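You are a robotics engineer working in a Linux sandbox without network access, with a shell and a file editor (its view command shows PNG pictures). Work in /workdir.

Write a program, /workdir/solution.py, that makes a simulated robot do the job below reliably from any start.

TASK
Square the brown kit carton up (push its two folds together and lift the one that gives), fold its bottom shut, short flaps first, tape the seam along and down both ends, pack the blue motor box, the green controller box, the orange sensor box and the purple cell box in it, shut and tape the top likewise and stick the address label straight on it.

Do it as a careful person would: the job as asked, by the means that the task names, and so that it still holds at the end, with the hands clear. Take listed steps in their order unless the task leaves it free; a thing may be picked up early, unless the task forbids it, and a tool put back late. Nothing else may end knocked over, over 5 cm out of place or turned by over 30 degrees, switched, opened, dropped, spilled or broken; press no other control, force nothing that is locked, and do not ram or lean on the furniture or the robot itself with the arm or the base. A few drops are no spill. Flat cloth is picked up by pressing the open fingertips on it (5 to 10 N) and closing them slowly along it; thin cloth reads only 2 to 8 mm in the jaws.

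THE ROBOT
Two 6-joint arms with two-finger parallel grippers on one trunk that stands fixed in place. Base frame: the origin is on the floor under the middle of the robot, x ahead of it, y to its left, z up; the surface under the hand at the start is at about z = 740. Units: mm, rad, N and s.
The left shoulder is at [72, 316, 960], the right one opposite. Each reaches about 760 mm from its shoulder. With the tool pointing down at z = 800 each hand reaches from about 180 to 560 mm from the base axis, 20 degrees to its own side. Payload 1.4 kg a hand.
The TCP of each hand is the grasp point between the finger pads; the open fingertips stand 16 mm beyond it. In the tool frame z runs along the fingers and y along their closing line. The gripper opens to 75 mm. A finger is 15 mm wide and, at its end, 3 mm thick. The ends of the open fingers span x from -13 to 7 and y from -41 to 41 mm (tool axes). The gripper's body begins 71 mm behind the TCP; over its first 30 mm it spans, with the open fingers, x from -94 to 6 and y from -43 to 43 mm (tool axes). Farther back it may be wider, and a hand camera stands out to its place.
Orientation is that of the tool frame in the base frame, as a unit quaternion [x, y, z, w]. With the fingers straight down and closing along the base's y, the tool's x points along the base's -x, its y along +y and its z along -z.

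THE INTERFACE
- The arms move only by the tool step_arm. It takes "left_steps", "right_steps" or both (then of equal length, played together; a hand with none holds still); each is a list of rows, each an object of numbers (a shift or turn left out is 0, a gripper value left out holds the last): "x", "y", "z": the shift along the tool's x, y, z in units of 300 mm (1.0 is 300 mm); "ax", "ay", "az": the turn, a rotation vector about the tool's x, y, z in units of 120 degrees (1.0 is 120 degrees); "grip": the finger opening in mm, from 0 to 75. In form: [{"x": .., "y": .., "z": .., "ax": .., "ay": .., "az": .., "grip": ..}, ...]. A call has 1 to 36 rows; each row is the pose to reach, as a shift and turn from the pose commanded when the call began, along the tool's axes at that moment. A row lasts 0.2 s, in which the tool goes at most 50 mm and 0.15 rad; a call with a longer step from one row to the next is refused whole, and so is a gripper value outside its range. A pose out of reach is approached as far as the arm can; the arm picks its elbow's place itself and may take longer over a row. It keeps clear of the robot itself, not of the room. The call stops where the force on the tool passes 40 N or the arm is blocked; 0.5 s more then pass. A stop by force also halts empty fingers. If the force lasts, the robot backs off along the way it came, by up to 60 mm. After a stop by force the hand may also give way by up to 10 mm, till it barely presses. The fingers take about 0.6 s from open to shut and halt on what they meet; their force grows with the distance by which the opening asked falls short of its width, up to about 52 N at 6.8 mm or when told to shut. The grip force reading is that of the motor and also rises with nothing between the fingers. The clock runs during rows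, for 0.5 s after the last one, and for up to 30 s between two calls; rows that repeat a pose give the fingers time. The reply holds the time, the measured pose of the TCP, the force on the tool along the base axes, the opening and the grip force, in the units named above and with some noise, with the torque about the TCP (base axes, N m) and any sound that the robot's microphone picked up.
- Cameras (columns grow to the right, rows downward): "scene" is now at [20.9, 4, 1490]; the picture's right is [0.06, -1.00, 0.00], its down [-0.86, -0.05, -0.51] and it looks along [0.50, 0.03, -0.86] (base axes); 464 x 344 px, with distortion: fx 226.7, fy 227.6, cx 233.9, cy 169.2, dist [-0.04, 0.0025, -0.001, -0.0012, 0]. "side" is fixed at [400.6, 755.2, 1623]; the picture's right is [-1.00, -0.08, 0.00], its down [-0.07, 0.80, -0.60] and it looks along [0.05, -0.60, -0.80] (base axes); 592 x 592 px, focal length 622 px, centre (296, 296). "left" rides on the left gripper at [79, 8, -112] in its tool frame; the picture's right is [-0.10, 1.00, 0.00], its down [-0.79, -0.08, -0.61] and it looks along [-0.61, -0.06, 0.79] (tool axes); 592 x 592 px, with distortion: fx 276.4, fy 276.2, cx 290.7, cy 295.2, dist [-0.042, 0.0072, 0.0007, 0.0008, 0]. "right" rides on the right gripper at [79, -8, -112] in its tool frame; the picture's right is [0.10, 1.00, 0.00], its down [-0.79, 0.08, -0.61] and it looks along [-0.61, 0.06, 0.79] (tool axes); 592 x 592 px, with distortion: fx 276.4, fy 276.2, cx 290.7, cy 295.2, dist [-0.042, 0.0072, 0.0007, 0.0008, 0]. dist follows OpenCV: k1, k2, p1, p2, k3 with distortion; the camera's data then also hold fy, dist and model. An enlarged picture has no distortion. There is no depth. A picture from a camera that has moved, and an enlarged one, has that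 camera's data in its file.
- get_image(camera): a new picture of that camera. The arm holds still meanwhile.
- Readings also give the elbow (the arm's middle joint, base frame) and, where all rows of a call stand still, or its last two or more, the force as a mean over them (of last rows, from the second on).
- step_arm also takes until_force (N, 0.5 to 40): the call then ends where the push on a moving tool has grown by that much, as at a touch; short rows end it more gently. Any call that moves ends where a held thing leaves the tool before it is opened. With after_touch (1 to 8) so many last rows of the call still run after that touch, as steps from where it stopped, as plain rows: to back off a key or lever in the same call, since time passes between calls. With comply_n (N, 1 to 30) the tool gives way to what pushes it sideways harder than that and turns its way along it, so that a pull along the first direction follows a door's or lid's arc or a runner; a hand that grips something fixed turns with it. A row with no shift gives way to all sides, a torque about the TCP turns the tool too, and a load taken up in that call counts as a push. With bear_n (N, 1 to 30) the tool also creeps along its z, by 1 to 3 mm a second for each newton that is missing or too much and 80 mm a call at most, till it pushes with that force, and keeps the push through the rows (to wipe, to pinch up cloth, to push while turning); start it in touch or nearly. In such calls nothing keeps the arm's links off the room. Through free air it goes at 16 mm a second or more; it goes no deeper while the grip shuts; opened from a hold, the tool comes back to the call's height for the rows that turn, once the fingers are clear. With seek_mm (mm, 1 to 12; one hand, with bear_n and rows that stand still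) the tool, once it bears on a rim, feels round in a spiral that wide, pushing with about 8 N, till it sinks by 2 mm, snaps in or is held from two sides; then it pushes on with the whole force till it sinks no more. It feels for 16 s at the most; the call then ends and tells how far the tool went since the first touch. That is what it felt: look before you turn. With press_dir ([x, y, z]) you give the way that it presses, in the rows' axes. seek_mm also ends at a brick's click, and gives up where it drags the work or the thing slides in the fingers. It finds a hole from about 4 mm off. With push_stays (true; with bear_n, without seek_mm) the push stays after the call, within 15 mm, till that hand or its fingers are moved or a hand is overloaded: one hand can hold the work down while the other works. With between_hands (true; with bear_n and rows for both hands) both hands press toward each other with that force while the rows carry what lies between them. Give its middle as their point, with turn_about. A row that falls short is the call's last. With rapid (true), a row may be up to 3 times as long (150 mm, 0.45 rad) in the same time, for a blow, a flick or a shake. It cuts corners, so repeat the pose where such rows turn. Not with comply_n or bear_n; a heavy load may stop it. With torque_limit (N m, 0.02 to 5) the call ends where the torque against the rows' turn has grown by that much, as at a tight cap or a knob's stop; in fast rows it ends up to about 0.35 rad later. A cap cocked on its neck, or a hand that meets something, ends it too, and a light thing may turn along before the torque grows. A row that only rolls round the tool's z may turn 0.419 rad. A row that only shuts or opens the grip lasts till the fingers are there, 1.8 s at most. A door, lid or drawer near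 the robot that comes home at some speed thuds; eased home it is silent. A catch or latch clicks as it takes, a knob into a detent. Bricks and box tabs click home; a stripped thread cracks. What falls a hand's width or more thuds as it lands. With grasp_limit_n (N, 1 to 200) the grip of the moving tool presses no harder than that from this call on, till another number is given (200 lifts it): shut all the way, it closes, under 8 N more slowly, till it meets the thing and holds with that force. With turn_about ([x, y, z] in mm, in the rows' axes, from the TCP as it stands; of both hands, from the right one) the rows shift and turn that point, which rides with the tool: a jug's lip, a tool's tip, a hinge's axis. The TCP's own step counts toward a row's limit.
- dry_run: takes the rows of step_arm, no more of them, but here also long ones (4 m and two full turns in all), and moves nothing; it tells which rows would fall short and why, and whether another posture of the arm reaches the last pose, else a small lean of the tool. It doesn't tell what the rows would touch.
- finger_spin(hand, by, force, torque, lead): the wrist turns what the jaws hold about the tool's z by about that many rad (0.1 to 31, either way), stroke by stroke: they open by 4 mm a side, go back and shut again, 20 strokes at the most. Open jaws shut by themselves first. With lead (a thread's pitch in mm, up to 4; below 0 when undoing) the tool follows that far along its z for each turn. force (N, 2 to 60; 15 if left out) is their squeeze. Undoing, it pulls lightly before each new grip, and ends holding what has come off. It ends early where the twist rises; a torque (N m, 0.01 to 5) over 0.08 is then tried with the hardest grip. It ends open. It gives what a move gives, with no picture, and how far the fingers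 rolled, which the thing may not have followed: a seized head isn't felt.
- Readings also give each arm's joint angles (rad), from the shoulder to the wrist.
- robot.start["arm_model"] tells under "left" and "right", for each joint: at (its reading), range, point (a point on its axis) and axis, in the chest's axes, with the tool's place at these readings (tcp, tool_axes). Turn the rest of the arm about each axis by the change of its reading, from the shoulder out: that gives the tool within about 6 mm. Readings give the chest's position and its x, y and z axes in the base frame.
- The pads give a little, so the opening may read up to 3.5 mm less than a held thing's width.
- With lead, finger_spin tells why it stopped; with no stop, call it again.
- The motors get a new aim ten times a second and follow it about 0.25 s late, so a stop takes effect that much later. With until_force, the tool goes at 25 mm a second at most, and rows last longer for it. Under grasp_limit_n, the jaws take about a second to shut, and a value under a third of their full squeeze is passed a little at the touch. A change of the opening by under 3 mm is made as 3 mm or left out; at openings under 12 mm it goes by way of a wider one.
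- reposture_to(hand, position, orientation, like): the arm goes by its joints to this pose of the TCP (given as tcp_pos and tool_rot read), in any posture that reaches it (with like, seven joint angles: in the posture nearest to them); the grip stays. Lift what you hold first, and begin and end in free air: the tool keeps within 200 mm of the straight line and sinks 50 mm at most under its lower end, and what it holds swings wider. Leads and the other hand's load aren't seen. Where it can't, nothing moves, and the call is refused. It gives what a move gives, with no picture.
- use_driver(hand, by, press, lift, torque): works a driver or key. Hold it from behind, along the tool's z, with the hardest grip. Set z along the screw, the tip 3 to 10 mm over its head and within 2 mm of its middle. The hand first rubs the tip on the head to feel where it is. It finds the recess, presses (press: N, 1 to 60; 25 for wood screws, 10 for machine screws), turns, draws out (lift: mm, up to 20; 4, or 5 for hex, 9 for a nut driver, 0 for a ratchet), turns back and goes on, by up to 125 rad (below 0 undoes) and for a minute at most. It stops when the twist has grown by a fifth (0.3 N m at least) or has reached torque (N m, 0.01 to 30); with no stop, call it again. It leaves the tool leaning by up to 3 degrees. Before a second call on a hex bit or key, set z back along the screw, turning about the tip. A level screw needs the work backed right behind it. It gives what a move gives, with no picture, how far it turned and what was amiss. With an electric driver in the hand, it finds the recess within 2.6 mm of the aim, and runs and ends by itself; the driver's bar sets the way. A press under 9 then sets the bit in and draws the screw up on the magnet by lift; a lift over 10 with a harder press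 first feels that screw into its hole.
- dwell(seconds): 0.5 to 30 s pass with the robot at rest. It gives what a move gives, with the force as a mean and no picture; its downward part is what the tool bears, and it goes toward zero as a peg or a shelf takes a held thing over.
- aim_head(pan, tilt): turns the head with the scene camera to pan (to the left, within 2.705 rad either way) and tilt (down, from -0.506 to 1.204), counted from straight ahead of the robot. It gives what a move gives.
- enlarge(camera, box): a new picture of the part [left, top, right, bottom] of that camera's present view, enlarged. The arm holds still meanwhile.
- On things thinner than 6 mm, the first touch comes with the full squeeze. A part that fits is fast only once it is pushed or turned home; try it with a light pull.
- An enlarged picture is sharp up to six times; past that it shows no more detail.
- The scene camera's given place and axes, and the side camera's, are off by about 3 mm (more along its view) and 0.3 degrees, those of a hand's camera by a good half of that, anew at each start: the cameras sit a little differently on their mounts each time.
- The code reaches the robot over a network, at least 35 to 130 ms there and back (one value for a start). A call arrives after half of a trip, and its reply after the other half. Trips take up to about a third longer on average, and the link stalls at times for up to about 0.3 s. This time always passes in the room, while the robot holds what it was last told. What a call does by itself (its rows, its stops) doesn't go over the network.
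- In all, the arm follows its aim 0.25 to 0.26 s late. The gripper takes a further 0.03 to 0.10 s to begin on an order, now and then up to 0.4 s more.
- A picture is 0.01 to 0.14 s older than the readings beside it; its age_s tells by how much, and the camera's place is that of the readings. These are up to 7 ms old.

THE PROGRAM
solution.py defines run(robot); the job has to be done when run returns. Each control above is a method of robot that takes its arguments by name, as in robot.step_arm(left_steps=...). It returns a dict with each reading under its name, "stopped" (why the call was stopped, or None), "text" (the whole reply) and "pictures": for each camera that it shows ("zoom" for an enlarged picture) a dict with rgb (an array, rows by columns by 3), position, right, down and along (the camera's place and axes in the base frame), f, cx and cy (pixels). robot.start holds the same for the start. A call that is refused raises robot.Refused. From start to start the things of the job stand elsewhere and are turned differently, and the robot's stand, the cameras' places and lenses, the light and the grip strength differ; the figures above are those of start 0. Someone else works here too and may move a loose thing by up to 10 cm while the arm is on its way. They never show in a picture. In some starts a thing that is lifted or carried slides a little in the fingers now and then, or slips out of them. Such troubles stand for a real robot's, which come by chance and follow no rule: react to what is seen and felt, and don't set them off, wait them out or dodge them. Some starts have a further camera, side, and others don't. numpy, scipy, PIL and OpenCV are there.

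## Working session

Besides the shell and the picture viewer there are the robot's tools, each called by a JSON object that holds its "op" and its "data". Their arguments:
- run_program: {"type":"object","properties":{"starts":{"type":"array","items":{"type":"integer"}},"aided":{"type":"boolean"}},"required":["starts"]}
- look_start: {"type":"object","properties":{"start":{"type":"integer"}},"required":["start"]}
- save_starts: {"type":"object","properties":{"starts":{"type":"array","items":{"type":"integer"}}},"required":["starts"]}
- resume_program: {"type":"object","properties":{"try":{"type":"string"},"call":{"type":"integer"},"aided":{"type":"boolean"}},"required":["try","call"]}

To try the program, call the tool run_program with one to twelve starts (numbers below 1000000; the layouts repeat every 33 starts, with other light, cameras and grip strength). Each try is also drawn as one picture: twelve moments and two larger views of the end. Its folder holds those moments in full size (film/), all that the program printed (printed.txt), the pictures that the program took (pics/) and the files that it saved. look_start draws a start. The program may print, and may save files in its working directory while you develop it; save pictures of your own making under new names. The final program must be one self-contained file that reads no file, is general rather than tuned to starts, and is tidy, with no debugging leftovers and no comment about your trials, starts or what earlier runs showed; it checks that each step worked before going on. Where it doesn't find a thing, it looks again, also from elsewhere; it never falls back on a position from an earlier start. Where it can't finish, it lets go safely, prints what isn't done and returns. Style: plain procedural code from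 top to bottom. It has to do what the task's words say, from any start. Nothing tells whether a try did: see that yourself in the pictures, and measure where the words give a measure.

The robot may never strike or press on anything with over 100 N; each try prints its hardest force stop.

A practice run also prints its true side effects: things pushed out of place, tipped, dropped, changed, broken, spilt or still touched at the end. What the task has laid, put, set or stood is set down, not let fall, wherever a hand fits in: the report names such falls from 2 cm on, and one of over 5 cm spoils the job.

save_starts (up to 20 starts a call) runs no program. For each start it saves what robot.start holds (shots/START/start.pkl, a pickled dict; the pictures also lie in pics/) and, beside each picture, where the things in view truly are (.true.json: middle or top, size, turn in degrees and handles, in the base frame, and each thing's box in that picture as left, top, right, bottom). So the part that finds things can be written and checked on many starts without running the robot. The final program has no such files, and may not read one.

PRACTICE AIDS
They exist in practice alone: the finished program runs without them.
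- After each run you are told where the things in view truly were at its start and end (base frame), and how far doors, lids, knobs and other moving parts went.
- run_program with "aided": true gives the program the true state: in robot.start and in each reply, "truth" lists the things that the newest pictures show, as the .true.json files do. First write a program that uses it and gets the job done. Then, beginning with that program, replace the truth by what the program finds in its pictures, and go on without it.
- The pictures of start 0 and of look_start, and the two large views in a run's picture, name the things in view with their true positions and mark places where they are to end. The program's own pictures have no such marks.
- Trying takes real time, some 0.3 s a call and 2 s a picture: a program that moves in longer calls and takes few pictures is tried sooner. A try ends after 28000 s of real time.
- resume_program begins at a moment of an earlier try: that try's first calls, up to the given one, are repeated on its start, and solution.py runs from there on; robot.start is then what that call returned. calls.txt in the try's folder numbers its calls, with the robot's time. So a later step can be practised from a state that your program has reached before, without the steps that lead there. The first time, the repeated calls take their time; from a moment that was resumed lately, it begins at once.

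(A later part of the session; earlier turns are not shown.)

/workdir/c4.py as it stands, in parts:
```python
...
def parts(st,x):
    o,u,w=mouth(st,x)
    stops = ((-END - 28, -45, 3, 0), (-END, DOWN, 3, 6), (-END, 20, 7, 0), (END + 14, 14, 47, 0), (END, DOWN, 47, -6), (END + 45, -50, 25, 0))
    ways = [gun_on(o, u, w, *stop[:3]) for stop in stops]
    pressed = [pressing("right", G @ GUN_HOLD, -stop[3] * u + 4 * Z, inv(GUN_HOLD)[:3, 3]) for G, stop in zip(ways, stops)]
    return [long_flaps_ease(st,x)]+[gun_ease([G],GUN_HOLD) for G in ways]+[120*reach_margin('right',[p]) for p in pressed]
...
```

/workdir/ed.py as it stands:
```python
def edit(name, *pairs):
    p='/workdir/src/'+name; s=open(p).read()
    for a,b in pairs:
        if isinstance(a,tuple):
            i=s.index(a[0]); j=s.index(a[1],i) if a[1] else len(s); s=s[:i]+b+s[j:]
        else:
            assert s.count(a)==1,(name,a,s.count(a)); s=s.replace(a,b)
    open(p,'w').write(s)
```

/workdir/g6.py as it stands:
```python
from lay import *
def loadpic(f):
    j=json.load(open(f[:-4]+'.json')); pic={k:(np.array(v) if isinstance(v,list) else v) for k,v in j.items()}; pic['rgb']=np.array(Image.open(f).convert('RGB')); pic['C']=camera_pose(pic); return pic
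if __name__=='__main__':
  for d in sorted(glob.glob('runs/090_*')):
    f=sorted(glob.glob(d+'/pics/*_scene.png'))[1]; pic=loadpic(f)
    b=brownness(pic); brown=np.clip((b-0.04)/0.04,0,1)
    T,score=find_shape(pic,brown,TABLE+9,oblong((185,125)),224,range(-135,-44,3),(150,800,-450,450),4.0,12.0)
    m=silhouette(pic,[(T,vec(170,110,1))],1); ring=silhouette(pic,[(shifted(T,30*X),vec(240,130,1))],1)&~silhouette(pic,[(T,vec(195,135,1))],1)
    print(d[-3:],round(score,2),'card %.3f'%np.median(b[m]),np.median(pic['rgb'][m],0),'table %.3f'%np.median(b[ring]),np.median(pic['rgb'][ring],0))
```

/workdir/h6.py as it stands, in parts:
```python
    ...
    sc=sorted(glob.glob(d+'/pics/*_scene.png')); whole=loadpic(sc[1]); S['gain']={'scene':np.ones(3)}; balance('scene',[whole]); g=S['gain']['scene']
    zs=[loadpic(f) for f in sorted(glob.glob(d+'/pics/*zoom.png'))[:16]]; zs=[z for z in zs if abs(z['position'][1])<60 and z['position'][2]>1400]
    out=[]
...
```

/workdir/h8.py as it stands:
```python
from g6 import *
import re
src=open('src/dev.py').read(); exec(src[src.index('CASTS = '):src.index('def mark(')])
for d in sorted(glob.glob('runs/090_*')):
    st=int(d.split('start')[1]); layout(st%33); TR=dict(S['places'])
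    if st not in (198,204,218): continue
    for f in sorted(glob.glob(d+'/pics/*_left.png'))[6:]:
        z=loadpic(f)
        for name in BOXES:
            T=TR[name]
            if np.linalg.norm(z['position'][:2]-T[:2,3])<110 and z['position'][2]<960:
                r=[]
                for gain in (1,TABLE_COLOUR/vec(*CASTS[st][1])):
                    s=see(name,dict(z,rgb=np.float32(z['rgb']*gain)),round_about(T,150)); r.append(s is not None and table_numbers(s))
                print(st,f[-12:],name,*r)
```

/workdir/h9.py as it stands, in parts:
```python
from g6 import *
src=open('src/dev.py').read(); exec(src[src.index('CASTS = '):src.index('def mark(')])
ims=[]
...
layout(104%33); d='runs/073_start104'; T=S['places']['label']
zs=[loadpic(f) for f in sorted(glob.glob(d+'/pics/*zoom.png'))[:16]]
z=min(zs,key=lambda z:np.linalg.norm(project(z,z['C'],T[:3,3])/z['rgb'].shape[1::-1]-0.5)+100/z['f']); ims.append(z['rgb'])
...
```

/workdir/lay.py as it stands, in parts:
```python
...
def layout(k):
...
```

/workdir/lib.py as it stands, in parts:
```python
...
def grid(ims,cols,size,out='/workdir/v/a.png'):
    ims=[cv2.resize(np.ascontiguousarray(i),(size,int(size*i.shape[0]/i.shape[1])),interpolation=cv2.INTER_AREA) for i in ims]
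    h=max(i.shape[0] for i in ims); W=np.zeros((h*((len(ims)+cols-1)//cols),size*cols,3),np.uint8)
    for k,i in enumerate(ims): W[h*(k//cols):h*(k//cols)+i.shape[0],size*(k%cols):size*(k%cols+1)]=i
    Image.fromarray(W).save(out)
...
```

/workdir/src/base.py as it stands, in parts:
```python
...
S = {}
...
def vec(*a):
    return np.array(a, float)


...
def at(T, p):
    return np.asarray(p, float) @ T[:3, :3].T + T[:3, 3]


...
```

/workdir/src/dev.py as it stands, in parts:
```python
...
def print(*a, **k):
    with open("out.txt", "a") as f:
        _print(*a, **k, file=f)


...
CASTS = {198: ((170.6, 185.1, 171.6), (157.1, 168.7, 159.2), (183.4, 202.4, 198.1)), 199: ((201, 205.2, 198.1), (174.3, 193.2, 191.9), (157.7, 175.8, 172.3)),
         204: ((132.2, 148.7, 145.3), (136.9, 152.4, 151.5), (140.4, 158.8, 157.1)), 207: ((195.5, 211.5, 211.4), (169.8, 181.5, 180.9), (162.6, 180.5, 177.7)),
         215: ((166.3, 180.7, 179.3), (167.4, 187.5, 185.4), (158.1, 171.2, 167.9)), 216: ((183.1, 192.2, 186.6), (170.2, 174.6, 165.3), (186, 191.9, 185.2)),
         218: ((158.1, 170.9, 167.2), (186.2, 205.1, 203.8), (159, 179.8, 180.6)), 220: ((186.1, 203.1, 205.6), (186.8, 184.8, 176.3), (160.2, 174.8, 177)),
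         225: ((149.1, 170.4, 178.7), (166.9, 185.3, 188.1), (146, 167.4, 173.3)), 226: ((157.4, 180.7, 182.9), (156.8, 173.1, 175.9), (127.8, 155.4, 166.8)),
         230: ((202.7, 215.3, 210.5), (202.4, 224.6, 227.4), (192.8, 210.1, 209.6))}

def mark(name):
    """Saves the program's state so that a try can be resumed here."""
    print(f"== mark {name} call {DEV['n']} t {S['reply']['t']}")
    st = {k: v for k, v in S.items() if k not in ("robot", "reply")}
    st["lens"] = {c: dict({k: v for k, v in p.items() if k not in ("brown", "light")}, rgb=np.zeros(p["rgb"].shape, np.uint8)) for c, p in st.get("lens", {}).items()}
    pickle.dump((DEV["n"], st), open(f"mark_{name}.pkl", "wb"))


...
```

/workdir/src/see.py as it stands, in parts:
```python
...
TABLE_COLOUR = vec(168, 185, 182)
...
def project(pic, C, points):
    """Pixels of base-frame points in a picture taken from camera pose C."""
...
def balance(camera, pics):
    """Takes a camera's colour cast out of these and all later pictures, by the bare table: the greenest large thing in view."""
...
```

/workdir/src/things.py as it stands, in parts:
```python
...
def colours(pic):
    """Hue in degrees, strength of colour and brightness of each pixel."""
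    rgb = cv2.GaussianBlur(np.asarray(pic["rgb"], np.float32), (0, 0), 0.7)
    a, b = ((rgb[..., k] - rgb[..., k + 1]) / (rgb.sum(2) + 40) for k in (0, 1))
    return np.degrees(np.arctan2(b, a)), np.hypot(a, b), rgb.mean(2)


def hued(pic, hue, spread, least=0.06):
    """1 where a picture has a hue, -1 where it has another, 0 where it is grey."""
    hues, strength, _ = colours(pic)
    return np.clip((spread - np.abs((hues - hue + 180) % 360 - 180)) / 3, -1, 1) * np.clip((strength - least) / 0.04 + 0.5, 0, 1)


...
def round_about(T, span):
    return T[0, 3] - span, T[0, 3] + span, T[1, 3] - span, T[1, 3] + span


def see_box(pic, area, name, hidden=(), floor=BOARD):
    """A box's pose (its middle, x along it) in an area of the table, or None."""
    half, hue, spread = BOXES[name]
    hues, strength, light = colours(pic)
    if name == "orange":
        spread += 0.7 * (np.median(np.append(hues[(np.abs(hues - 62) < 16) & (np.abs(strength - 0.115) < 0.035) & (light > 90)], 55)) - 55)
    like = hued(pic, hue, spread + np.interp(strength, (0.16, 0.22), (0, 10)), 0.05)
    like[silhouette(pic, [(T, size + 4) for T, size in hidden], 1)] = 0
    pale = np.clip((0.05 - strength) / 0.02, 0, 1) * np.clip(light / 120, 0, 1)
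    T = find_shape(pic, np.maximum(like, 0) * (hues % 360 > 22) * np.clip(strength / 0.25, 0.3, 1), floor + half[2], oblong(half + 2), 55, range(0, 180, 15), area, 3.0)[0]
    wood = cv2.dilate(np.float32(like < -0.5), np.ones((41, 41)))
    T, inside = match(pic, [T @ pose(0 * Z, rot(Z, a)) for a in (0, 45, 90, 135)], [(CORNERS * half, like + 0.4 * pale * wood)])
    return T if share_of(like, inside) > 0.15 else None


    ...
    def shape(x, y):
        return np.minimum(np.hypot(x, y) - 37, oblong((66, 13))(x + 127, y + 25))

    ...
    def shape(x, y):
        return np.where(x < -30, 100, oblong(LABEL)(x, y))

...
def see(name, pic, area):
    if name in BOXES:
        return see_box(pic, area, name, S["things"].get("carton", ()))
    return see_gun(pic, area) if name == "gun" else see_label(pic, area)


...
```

View /workdir/v/a.png

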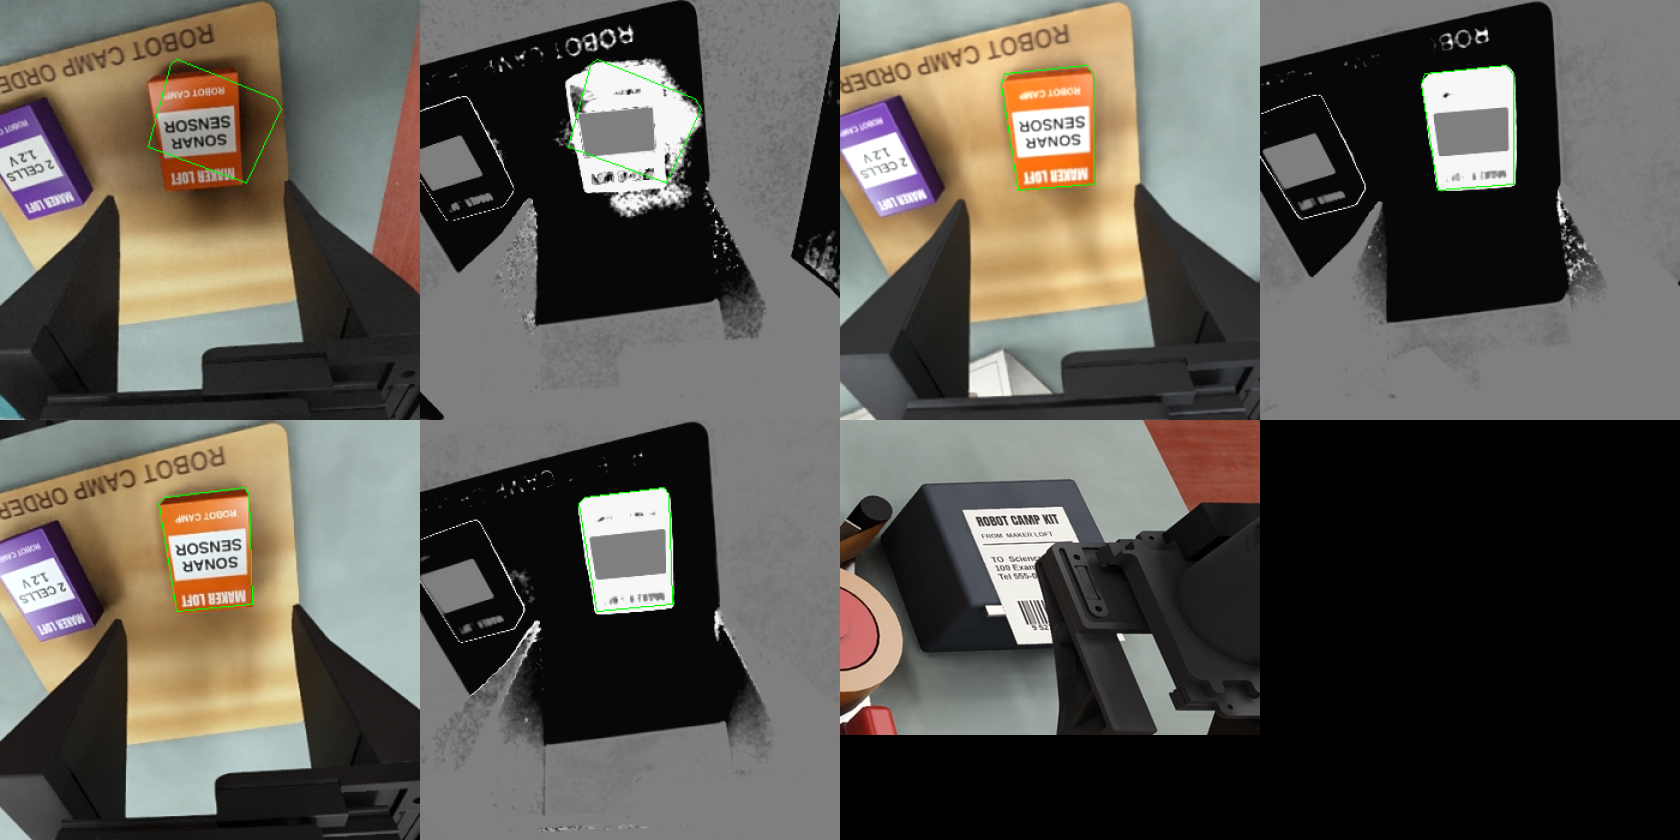

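```bash
cd /workdir; cat > h10.py <<'E'
from g6 import *
src=open('src/dev.py').read(); exec(src[src.index('CASTS = '):src.index('def mark(')])
z=loadpic(f'runs/090_start218/pics/316_left.png'); p=dict(z,rgb=np.float32(z['rgb']*TABLE_COLOUR/vec(*CASTS[218][1]))); h,s,l=colours(p)
for v in (150,160,165,175,200,250,265):
    print(v,' '.join(f'{h[v,u]:.0f}/{s[v,u]*100:.0f}/{l[v,u]:.0f}' for u in range(235,365,10)))
E
python3 h10.py
```

```text
150 53/11/121 55/12/121 52/13/110 49/14/94 47/15/79 46/16/72 44/17/62 44/16/56 44/17/60 49/16/81 51/14/106 53/13/114 149/3/67
160 57/11/134 54/12/119 39/17/53 24/24/34 20/29/42 18/35/45 19/38/45 21/42/47 24/36/68 44/16/65 50/15/88 52/14/101 104/3/61
165 57/11/129 36/17/94 20/38/53 24/36/68 25/31/99 26/30/111 26/32/106 26/34/101 27/34/100 42/17/57 50/16/80 52/15/92 81/4/61
175 53/12/106 24/15/155 23/17/149 25/18/139 28/16/152 27/18/141 21/11/149 27/10/161 28/41/87 43/17/44 45/17/67 50/15/81 59/7/64
200 48/13/82 42/14/71 95/1/182 84/1/171 73/1/165 62/1/99 66/1/142 64/1/60 26/13/122 37/18/25 39/20/42 41/19/57 47/14/67
250 53/12/103 53/13/92 42/17/81 22/9/132 19/5/151 24/16/117 26/12/120 23/21/100 24/34/77 42/17/45 45/16/65 50/16/75 51/14/86
265 53/13/115 52/14/108 53/14/98 52/15/85 46/16/65 43/17/46 43/18/40 43/17/46 42/17/54 43/18/53 45/18/62 48/17/75 46/14/77
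```

```bash
cd /workdir; cat > e_or.py <<'E'
from ed import edit
edit('things.py',
(('''        spread += 0.7''','''    like[silhouette'''),'''        board = np.median(np.append(hues[(np.abs(hues - 62) < 16) & (np.abs(strength - 0.115) < 0.035) & (light > 90)], 55))
        hue = hue + np.interp(light, (60, 130), (-10, 0.6 * (board - 55)))
    like = hued(pic, hue, spread + np.interp(strength, (0.19, 0.25), (0, 10)), 0.05)
'''))
E
python3 e_or.py; sed -n '/^def see_box/,/^def see_gun/p' src/things.py;  (python3 h6.py 0 > v/o1.txt 2>&1 &  python3 h6.py 1 > v/o2.txt 2>&1; wait); cat v/o1.txt v/o2.txt | grep -o "^[0-9]* \|('ora[^)]*)\|None" | tr '\n' ' '; python3 h8.py | grep orange
```

```text
def see_box(pic, area, name, hidden=(), floor=BOARD):
    """A box's pose (its middle, x along it) in an area of the table, or None."""
    half, hue, spread = BOXES[name]
    hues, strength, light = colours(pic)
    if name == "orange":
        board = np.median(np.append(hues[(np.abs(hues - 62) < 16) & (np.abs(strength - 0.115) < 0.035) & (light > 90)], 55))
        hue = hue + np.interp(light, (60, 130), (-10, 0.6 * (board - 55)))
    like = hued(pic, hue, spread + np.interp(strength, (0.19, 0.25), (0, 10)), 0.05)
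    like[silhouette(pic, [(T, size + 4) for T, size in hidden], 1)] = 0
    pale = np.clip((0.05 - strength) / 0.02, 0, 1) * np.clip(light / 120, 0, 1)
    T = find_shape(pic, np.maximum(like, 0) * (hues % 360 > 22) * np.clip(strength / 0.25, 0.3, 1), floor + half[2], oblong(half + 2), 55, range(0, 180, 15), area, 3.0)[0]
    wood = cv2.dilate(np.float32(like < -0.5), np.ones((41, 41)))
    T, inside = match(pic, [T @ pose(0 * Z, rot(Z, a)) for a in (0, 45, 90, 135)], [(CORNERS * half, like + 0.4 * pale * wood)])
    return T if share_of(like, inside) > 0.15 else None


def see_gun(pic, area):
101  ('ora', [-3, -5, 0]) 104  None None ('ora', [-1, -5, -1]) 109  ('ora', [-3, -5, 0]) 117  ('ora', [-4, 5, 0]) 125  ('ora', [-1, 2, 0]) 127  ('ora', [4, -1, 0]) 198  ('ora', [-3, -2, -1]) 204  ('ora', [5, -5, 0]) 216  ('ora', [-5, 2, -1]) 220  ('ora', [-3, -2, 0]) 226  ('ora', [0, 3, 0]) 102  ('ora', [0, -6, 0]) 108  ('ora', [0, -3, 0]) 110  ('ora', [0, 0, -2])     121  ('ora', [None, None]) 126  ('ora', [-2, 5, 0]) 131  ('ora', [[-2, -4, -2], [-2, -3, 0]]) 199  ('ora', [-3, 3, 0]) 207  ('ora', [5, 3, 0]) 215  ('ora', [-1, -4, 1]) 218  ('ora', [1, -2, 0]) 225  ('ora', [-2, 0, -1]) 230  ('ora', [-8, 1, -1]) 198 253_left.png orange [352.6 462.6 171.8] [352.8 462.4 171.4]
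198 276_left.png orange [358.2 463.   -7.9] [358.3 463.1 172.1]
198 303_left.png orange [352.1 459.  172.5] [352.1 459.3  -8.3]
204 270_left.png orange [420.7 383.3 167.2] [420.9 383.1 167.2]
204 295_left.png orange [419.2 375.  168.8] [419.2 375.  168.8]
204 297_left.png orange [419.3 379.1 168.8] [419.3 379.1 168.8]
204 321_left.png orange [421.2 383.9 167.2] [421.  384.  167.2]
218 316_left.png orange [302.4 216.2  87.4] [303.  216.5  87.4]
```

```bash
cd /workdir; cat > h11.py <<'E'
from g6 import *
ims=[]
for d in ('runs/073_start121',):
    st=int(d.split('start')[1]); layout(st%33); TR=dict(S['places'])
    sc=sorted(glob.glob(d+'/pics/*_scene.png')); whole=loadpic(sc[1]); S['gain']={'scene':np.ones(3)}; balance('scene',[whole]); g=S['gain']['scene']
    zs=[loadpic(f) for f in sorted(glob.glob(d+'/pics/*zoom.png'))[:16]]; zs=[z for z in zs if abs(z['position'][1])<60 and z['position'][2]>1400]
    T=TR['orange']; z=min(zs,key=lambda z:np.linalg.norm(project(z,z['C'],T[:3,3])/z['rgb'].shape[1::-1]-0.5)+100/z['f'])
    p=dict(z,rgb=np.float32(z['rgb']*g)); _m=match; _f=find_shape
    def match(pic,gs,parts):
        r=_m(pic,gs,parts); like=parts[0][1]; im=np.uint8(np.clip(127+100*like,0,255))[...,None].repeat(3,2); cv2.polylines(im,[cv2.convexHull(np.int32(project(p,p['C'],at(r[0],parts[0][0]))))],True,(0,255,0),1); ims.append(im); return r
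    def find_shape(pic,l,*a):
        r=_f(pic,l,*a); print(r[1]); ims.append(np.uint8(255*l)[...,None].repeat(3,2)); return r
    ims.append(z['rgb']); print(see('orange',p,round_about(T,170)))
grid(ims,3,560)
E
python3 h11.py
```

```text
None
```

View /workdir/v/a.png

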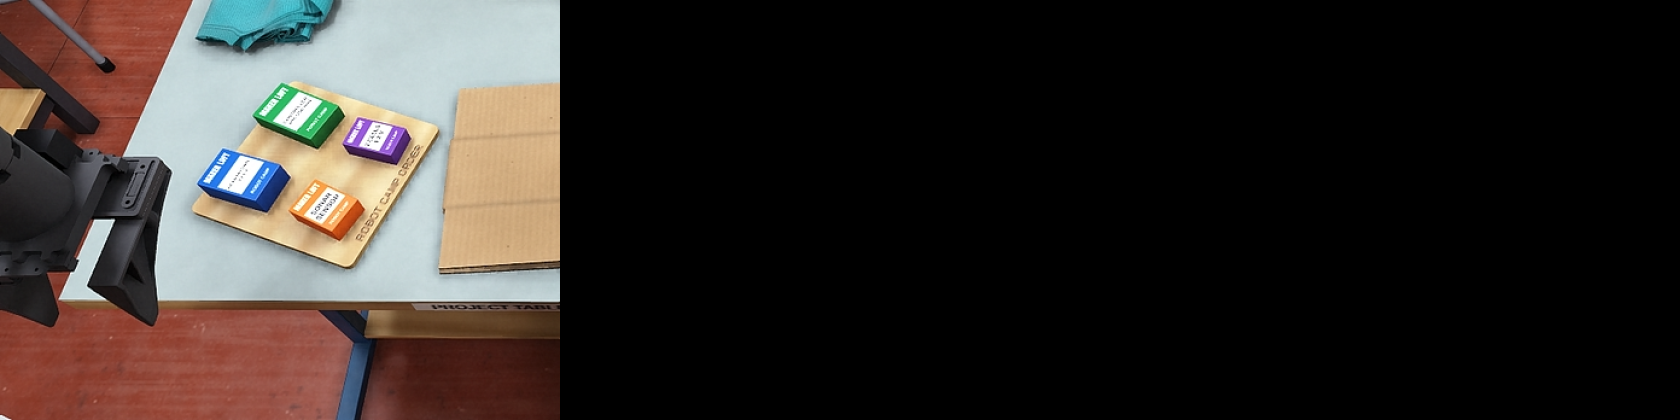

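```bash
cd /workdir; sed -i 's/    ims.append(z\[.rgb.\]); print/    import lib; lib.match=match; lib.find_shape=find_shape; ims.append(z["rgb"]); print/' h11.py; python3 h11.py
```

```text
0.33457690477371216
None
```

View /workdir/v/a.png

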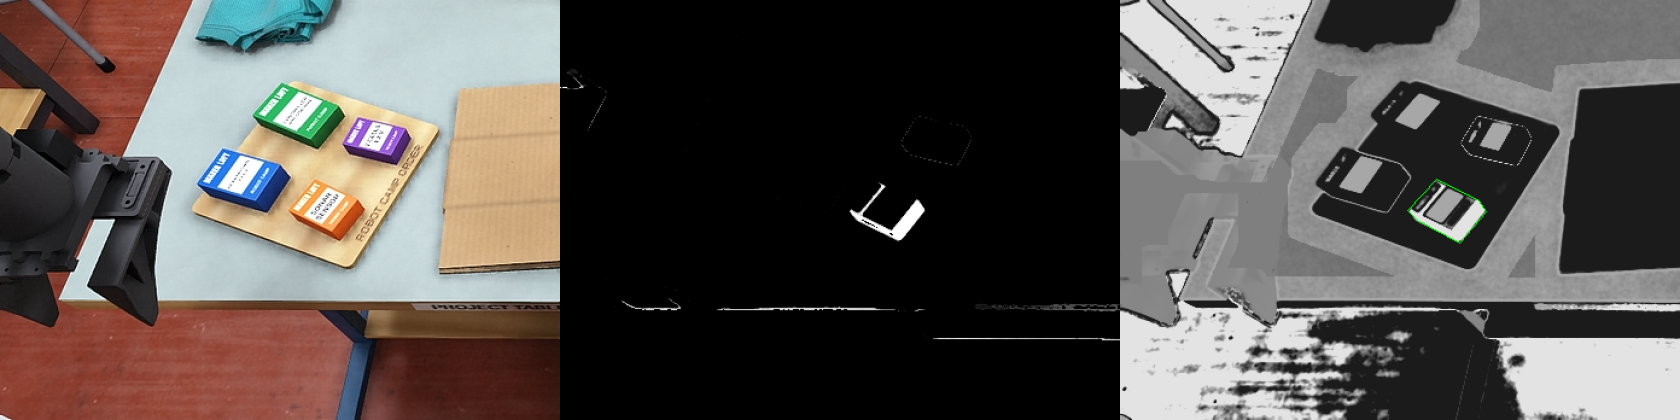

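```bash
cd /workdir; sed -i 's/    return T if share_of(like, inside) > 0.15 else None/    return T if share_of(np.maximum(like, -0.3), inside) > 0.15 else None/' src/things.py; python3 h11.py; grep -n "label\|pinch\|laid" runs/090_start204/out.txt | cut -c1-200; echo; grep -n "label\|pinch\|laid" runs/090_start218/out.txt | cut -c1-200; grep -A40 "mark long-1" runs/090_start218/out.txt | cut -c1-250
```

```text
0.33457690477371216
[[  0.5  -0.9   0.  427. ]
 [  0.9   0.5   0.  389.9]
 [  0.    0.    1.  760. ]
 [  0.    0.    0.    1. ]]
2:[31] SEEN label [ 499.5 -398.1  -20.7] ([492.0, -395.0, 815.0], -111.0, 0)
12:[52] laid r tip [ 273.  -522.3  754. ] off [6.9 5.7 9.5] roff [ 1.8 -2.4 -0. ] F [0.3 0.1 2. ] w 21.8 m 0.10 
72:[130] pinched l tip [363.5  52.4 962.7] off [-0.6  0.8  1. ] roff [ 0.3 -0.1 -0. ] F [0.1 0.2 0. ] w 2.9 m 0.69 
113:[189] laid r tip [ 276.1 -515.2  752.7] off [ 9.5 14.4 13.9] roff [ 4.1 -3.6 -0.4] F [ 0.2  2.4 -0.3] w 21.8 m 0.91 
146:[227] pinched r tip [406.5  56.8 883.7] off [-2.3  0.7  1.2] roff [ 0.2 -0.2 -0.1] F [-0.9 -1.7 -0.3] w 3.1 m 0.57 
220:[354] pinched l tip [343.7  76.5 884.7] off [ 0.7 -0.1  1.5] roff [ 0.1 -0.2  0. ] F [1.1 0.2 0.6] w 3.1 m 0.76 
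260:[410] laid r tip [ 276.2 -521.   748.8] off [ 0.4 -3.  10.4] roff [-0.3 -0.5  0.3] F [ 0.5 -3.1  0.4] w 21.8 m 0.93 
263:[418] SEEN label [ 500.  -398.4  -21.1] ([492.0, -395.0, 815.0], -111.0, 0)
268:[427] laid r tip [ 372.  -255.4  750.6] off [ 1.7 -1.1  3.3] roff [-0.1 -0.5  0.2] F [ 0.8 -0.4 -3.1] w 21.8 m 0.70 
271:pinch (15, 25) 9.1065282326044
280:label before [-0.4 -0.   0.4]
281:[446] pinched r tip [ 464.1 -391.2  826.2] off [ 2.6 -0.9  9.8] roff [-0.9 -2.1  0.1] F [-0.9 -0.2  1.3] w 0.7 m 0.22 
282:I have to stop: I can't find the label. Not done: stick the label on.
287:  File "solution.py", line 2063, in stick_label
288:    if take_label(how):
290:  File "solution.py", line 2029, in take_label
291:    find("label", round_about(L, 250))
295:<run_path>.Trouble: I can't find the label

2:[29] SEEN label [ 469.7 -489.6   -2.7] ([466.0, -490.0, 815.0], -93.0, 0)
12:[50] laid r tip [ 210.8 -618.8  751.9] off [ 3.7 -1.7  6.7] roff [-0.2 -0.7 -0.2] F [ 1.8 -1.4  1.3] w 21.8 m 0.13 
64:[121] pinched l tip [364.7  41.2 961.8] off [0.1 0.  0.1] roff [-0.   0.2  0.1] F [0.3 0.3 0.6] w 2.9 m 0.77 
106:[181] laid r tip [ 213.7 -612.4  749.1] off [-0.5 -1.6  4.7] roff [-0.2 -0.6  0.4] F [-0.6  1.8 -3.2] w 21.8 m 0.73 
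139:[220] pinched r tip [373.7  77.1 883.1] off [-0.3 -0.4  0.4] roff [ 0.2 -0.  -0. ] F [-0.8 -1.5 -0.8] w 2.9 m 0.58 
211:[345] pinched l tip [343.2  74.3 884.6] off [-0.1 -0.6  1.1] roff [ 0.1 -0.1  0.2] F [ 0.  -0.1  0.3] w 2.9 m 0.75 
249:[400] laid r tip [ 211.1 -613.1  748.7] off [-1.  -2.1  4.5] roff [-0.1 -0.3  0.3] F [ 0.1  1.4 -2. ] w 21.8 m 0.73 
252:[408] SEEN label [ 469.7 -489.5   -2.7] ([466.0, -490.0, 815.0], -93.0, 0)
257:[416] laid r tip [ 309.1 -362.1  748.5] off [ 0.4 -1.7  2.4] roff [ 0.  -0.2  0.2] F [-0.5 -0.5 -3.4] w 21.8 m 0.68 
260:pinch (15, 25) 25.0
269:label before [0.2 0.1 0. ]
270:[435] pinched r tip [ 431.7 -495.1  828.8] off [ 1.7 -2.1 15.6] roff [-0.5 -3.   1.5] F [-2.   0.   2.8] w 0.3 m 0.56 
272:[443] label seen [21. -9. -6.] 0.8080333177999922
273:[444] laid r tip [390.  -34.7 857.3] off [ 1.7 -0.6  7.3] roff [ 0.4 -1.5  0.1] F [-1.1 -0.7  3. ] w 0.3 m 0.37 
274:[449] laid carton ([383.0, 86.0, 792.0], 20.0, 90) bbf=90.0 btf=90.4 bw=92.6 fbf=90.0 ftf=90.0 ltf=95.4 lw=87.4 rtf=94.3 rw=87.4
276:[460] label seen [ 0.2 -0.5 -1.1] 0.9039453501519983
278:The carton is packed, taped and labelled.
== mark long-1 call 140 t 210.8
[143] SEEN gun [ 235.9 -560.8   49.2] ([231.0, -563.0, 769.0], 48.0, 0)
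[145] at gun r tip [ 214.  -612.9  748.2] off [ 1.8 -1.9  2.9] roff [-0.2 -0.3  0.3] F [ 1.1 -0.5  0.2] w 49.8 m 0.72 
[146] gripped r tip [ 213.7 -612.2  747.5] off [ 1.5 -1.2  2.2] roff [-0.  -0.4 -0.1] F [0.3 1.4 2.1] w 21.8 m 0.72 
in hand [ 1.  -4.2 -0.7] 0.9325914366702454
in hand [ 1.2 -5.   0.4] 0.970396136552482
[152] [-139.5  -58.     3.     0.     0. ] at [-135.9    2.8  -60.8] lean 2 roll 0 trim [0. 0. 0.] F [-4.8 -3.1 -2.5] L [61.5 27.8 -0.8] apart 171 []
[153] [-125.5  -58.     3.     6.     0. ] at [-122.2    1.5  -57.7] lean 2 roll 0 trim [ 0.  -0.3  0.1] F [-7.3  0.1 -3.1] L [61.7 26.1 -1.8] apart 157 []
[154] [-125.5  -18.     3.     6.     0.8] at [-120.     5.8  -27.9] lean 1 roll 1 trim [ 0.  -0.3  0.1] F [-5.6  0.8 -6.8] L [61.6 26.2 -1.8] apart 163 ['heard: rip']
[155] [-99.5  20.   10.    0.8   0. ] at [-84.4  -4.3  24.6] lean 8 roll -1 trim [ 0.  -0.5  0.9] F [-0.4  0.2 -3.9] L [61.7 27.8 -1.1] apart 111 ['heard: rip']
[156] [-99.5  20.   10.    0.8   0. ] at [-92.2  -3.   21.1] lean 9 roll -0 trim [-0.7 -0.2  0.3] F [ 4.9  3.2 -6.3] L [61.8 28.  -1.1] apart 117 []
[157] [-99.5  12.   10.    0.8  -8. ] at [-93.3   5.6   9.9] lean 9 roll 1 trim [-1.1  0.2  0. ] F [-1.2 -0.6  6.3] L [61.8 27.8 -1.2] apart 119 ['heard: rip']
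[158] [-30.   12.   10.    0.8  -8. ] at [-48.    2.6   9.5] lean 12 roll 0 trim [-1.2 -0.4  0. ] F [-3.6 -3.2  4.2] L [61.9 27.9 -1.2] apart 68 ['heard: rip']
[159] [-30.   12.   10.    0.8  -8. ] at [-40.4   2.1   9.5] lean 11 roll 0 trim [-0.4 -1.   0. ] F [-1.3  0.5  3.8] L [61.9 27.8 -1.2] apart 62 ['heard: rip']
[160] [-30.   12.   10.    0.8  -8. ] at [-35.    2.1   9.7] lean 10 roll 0 trim [ 0.1 -1.4  0. ] F [-2.8  0.9  4.2] L [61.9 27.8 -1.2] apart 58 []
[161] mid carton ([390.0, -73.0, 866.0], -23.0, 90) bbf=89.8 bw=92.6 fbf=90.7 ftf=1.0 lbf=102.8 ltf=1.3 lw=87.4 rbf=97.4
[163] [-30.   12.   10.    0.8  -8. ] at [-27.2  -0.6   9.1] lean 10 roll 0 trim [ 0.3 -1.7  0. ] F [-1.8  0.5  2.7] L [  4.6 -41.   -2.8] apart 21 ['heard: rip']
[164] [93.5 12.  30.   0.8 -7. ] at [109.6  -7.8   9.3] lean 27 roll -1 trim [ 0.3 -1.7  0. ] F [-1.5 -3.   3.7] L [  4.2 -42.   -3.2] apart 39 ['heard: rip, rip, rip']
[165] [93.5 12.  30.   0.8 -7. ] at [106.   -7.1   9.3] lean 28 roll -1 trim [-0.6 -1.3  0. ] F [-0.3 -3.3  3. ] L [  4.3 -42.   -3.2] apart 38 []
[166] [93.5 12.  30.   0.8 -7. ] at [100.8  -4.    9.2] lean 29 roll -0 trim [-1.3 -0.9  0. ] F [-0.2  0.6  0.3] L [  4.2 -42.   -3.2] apart 38 []
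[167] [139.5 -22.   47.    0.   -0.5] at [128.1   3.6 -14. ] lean 48 roll -0 trim [-1.7 -0.7  0. ] F [-0.3 -0.9 -1.5] L [  4.2 -41.4  -3.2] apart 86 []
[168] [139.5 -22.   47.    0.   -0.5] at [132.2   0.4 -17.6] lean 48 roll -0 trim [-1.3 -1.1 -0.7] F [-0.6  2.1 -1.7] L [  4.2 -41.4  -3. ] apart 87 []
[169] [125.5 -22.   47.   -6.    0. ] at [124.9  -3.  -18.7] lean 47 roll -1 trim [ 0.  -0.7 -0.6] F [ 8.4 -2.3 -3.1] L [  7.1 -38.1   1.3] apart 78 ['heard: rip']
[170] [125.5 -58.   47.   -6.   -0.8] at [125.4  -2.7 -53.7] lean 47 roll -1 trim [ 0.  -0.7 -0.6] F [ 5.3 -0.3 -1.6] L [  7.1 -38.2   1.2] apart 79 ['heard: rip']
[171] down carton ([390.0, -73.0, 866.0], -22.0, 90) bbf=90.3 btf=1.0 bw=92.6 fbf=90.6 lbf=101.3 lw=87.5 rbf=97.4 rw=87.4
[172] [125.5 -58.   41.   -5.    0. ] at [126.3  -1.3 -59.3] lean 41 roll -0 trim [ 0.  -0.6 -0.9] F [ 6.7 -4.5 -6.5] L [  7.  -38.5   1.3] apart 73 ['heard: snap']
[173] [165.5  45.   28.    0.    0. ] at [166.2  -3.   44.9] lean 28 roll -1 trim [0. 0. 0.] F [ 0.7  2.  -6.6] L [  7.4 -38.2  -0.6] apart 87 []
[174] off carton ([390.0, -73.0, 866.0], -22.0, 90) bbf=90.3 bw=92.5 fbf=90.6 lbf=100.9 lw=87.5 rbf=97.4 rw=87.5
[181] laid r tip [ 213.7 -612.4  749.1] off [-0.5 -1.6  4.7] roff [-0.2 -0.6  0.4] F [-0.6  1.8 -3.2] w 21.8 m 0.73 
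[186] SEEN bottom up [425.1  -2.6 -22.1  87.2] share 0.83 
== mark step3 call 186 t 285.4
turn bottom up [425.1  -2.6 -22.1  87.2] [420.   0.   0.  90.] 34.5
[188] stayed [ 0.1  0.2 -0.1  0. ] 108/135
[192] lifted l tip [449.2  76.3 913.7] off [ 15.3  30.5 -25.2] roff [5.9 2.3 5.3] F [-1.1  9.4 -3. ] w 40.4 m 0.09 
[192] lifted r tip [447.7 -79.3 919. ] off [ 15.2 -34.3 -19.9] roff [-4.6  1.3 -5.6] F [ -1.7 -10.2  -1.2] w 39.8 m 0.07 
[193] li carton ([414.0, -79.0, 892.0], -1.0, 90) bbf=90.3 btf=1.0 bw=92.6 fbf=90.6 ftf=1.0 lbf=100.4 lw=87.4 rbf=97.3 rw=87.4
[194] turned l tip [399.5  83.7 913.7] off [ 34.3  36.6 -17.8] roff [ 4.   2.5 12.3] F [ 1.2 13.4  0.4] w 40.3 m 0.26 
[194] turned r tip [387.9 -75.2 920.2] off [ 25.1 -32.9 -13.2] roff [-2.7  2.4 -9.9] F [  0.8 -13.1  -0.1] w 39.8 m 0.35 
[195] tu carton ([407.0, -75.0, 879.0], 2.0, 91) bbf=90.3 btf=1.0 bw=92.6 fbf=90.6 ftf=1.0 lbf=99.9 rbf=96.1 rw=87.4
[196] down l tip [400.8  83.7 883.7] off [28.  26.2 -4.9] roff [ 2.3 -1.   9.1] F [1.1 8.8 2.7] w 40.3 m 0.22 
[196] down r tip [389.2 -74.7 889.6] off [ 17.6 -20.5  -0.5] roff [-1.3 -0.8 -5.9] F [-1.5 -8.1  3. ] w 39.6 m 0.27 
```

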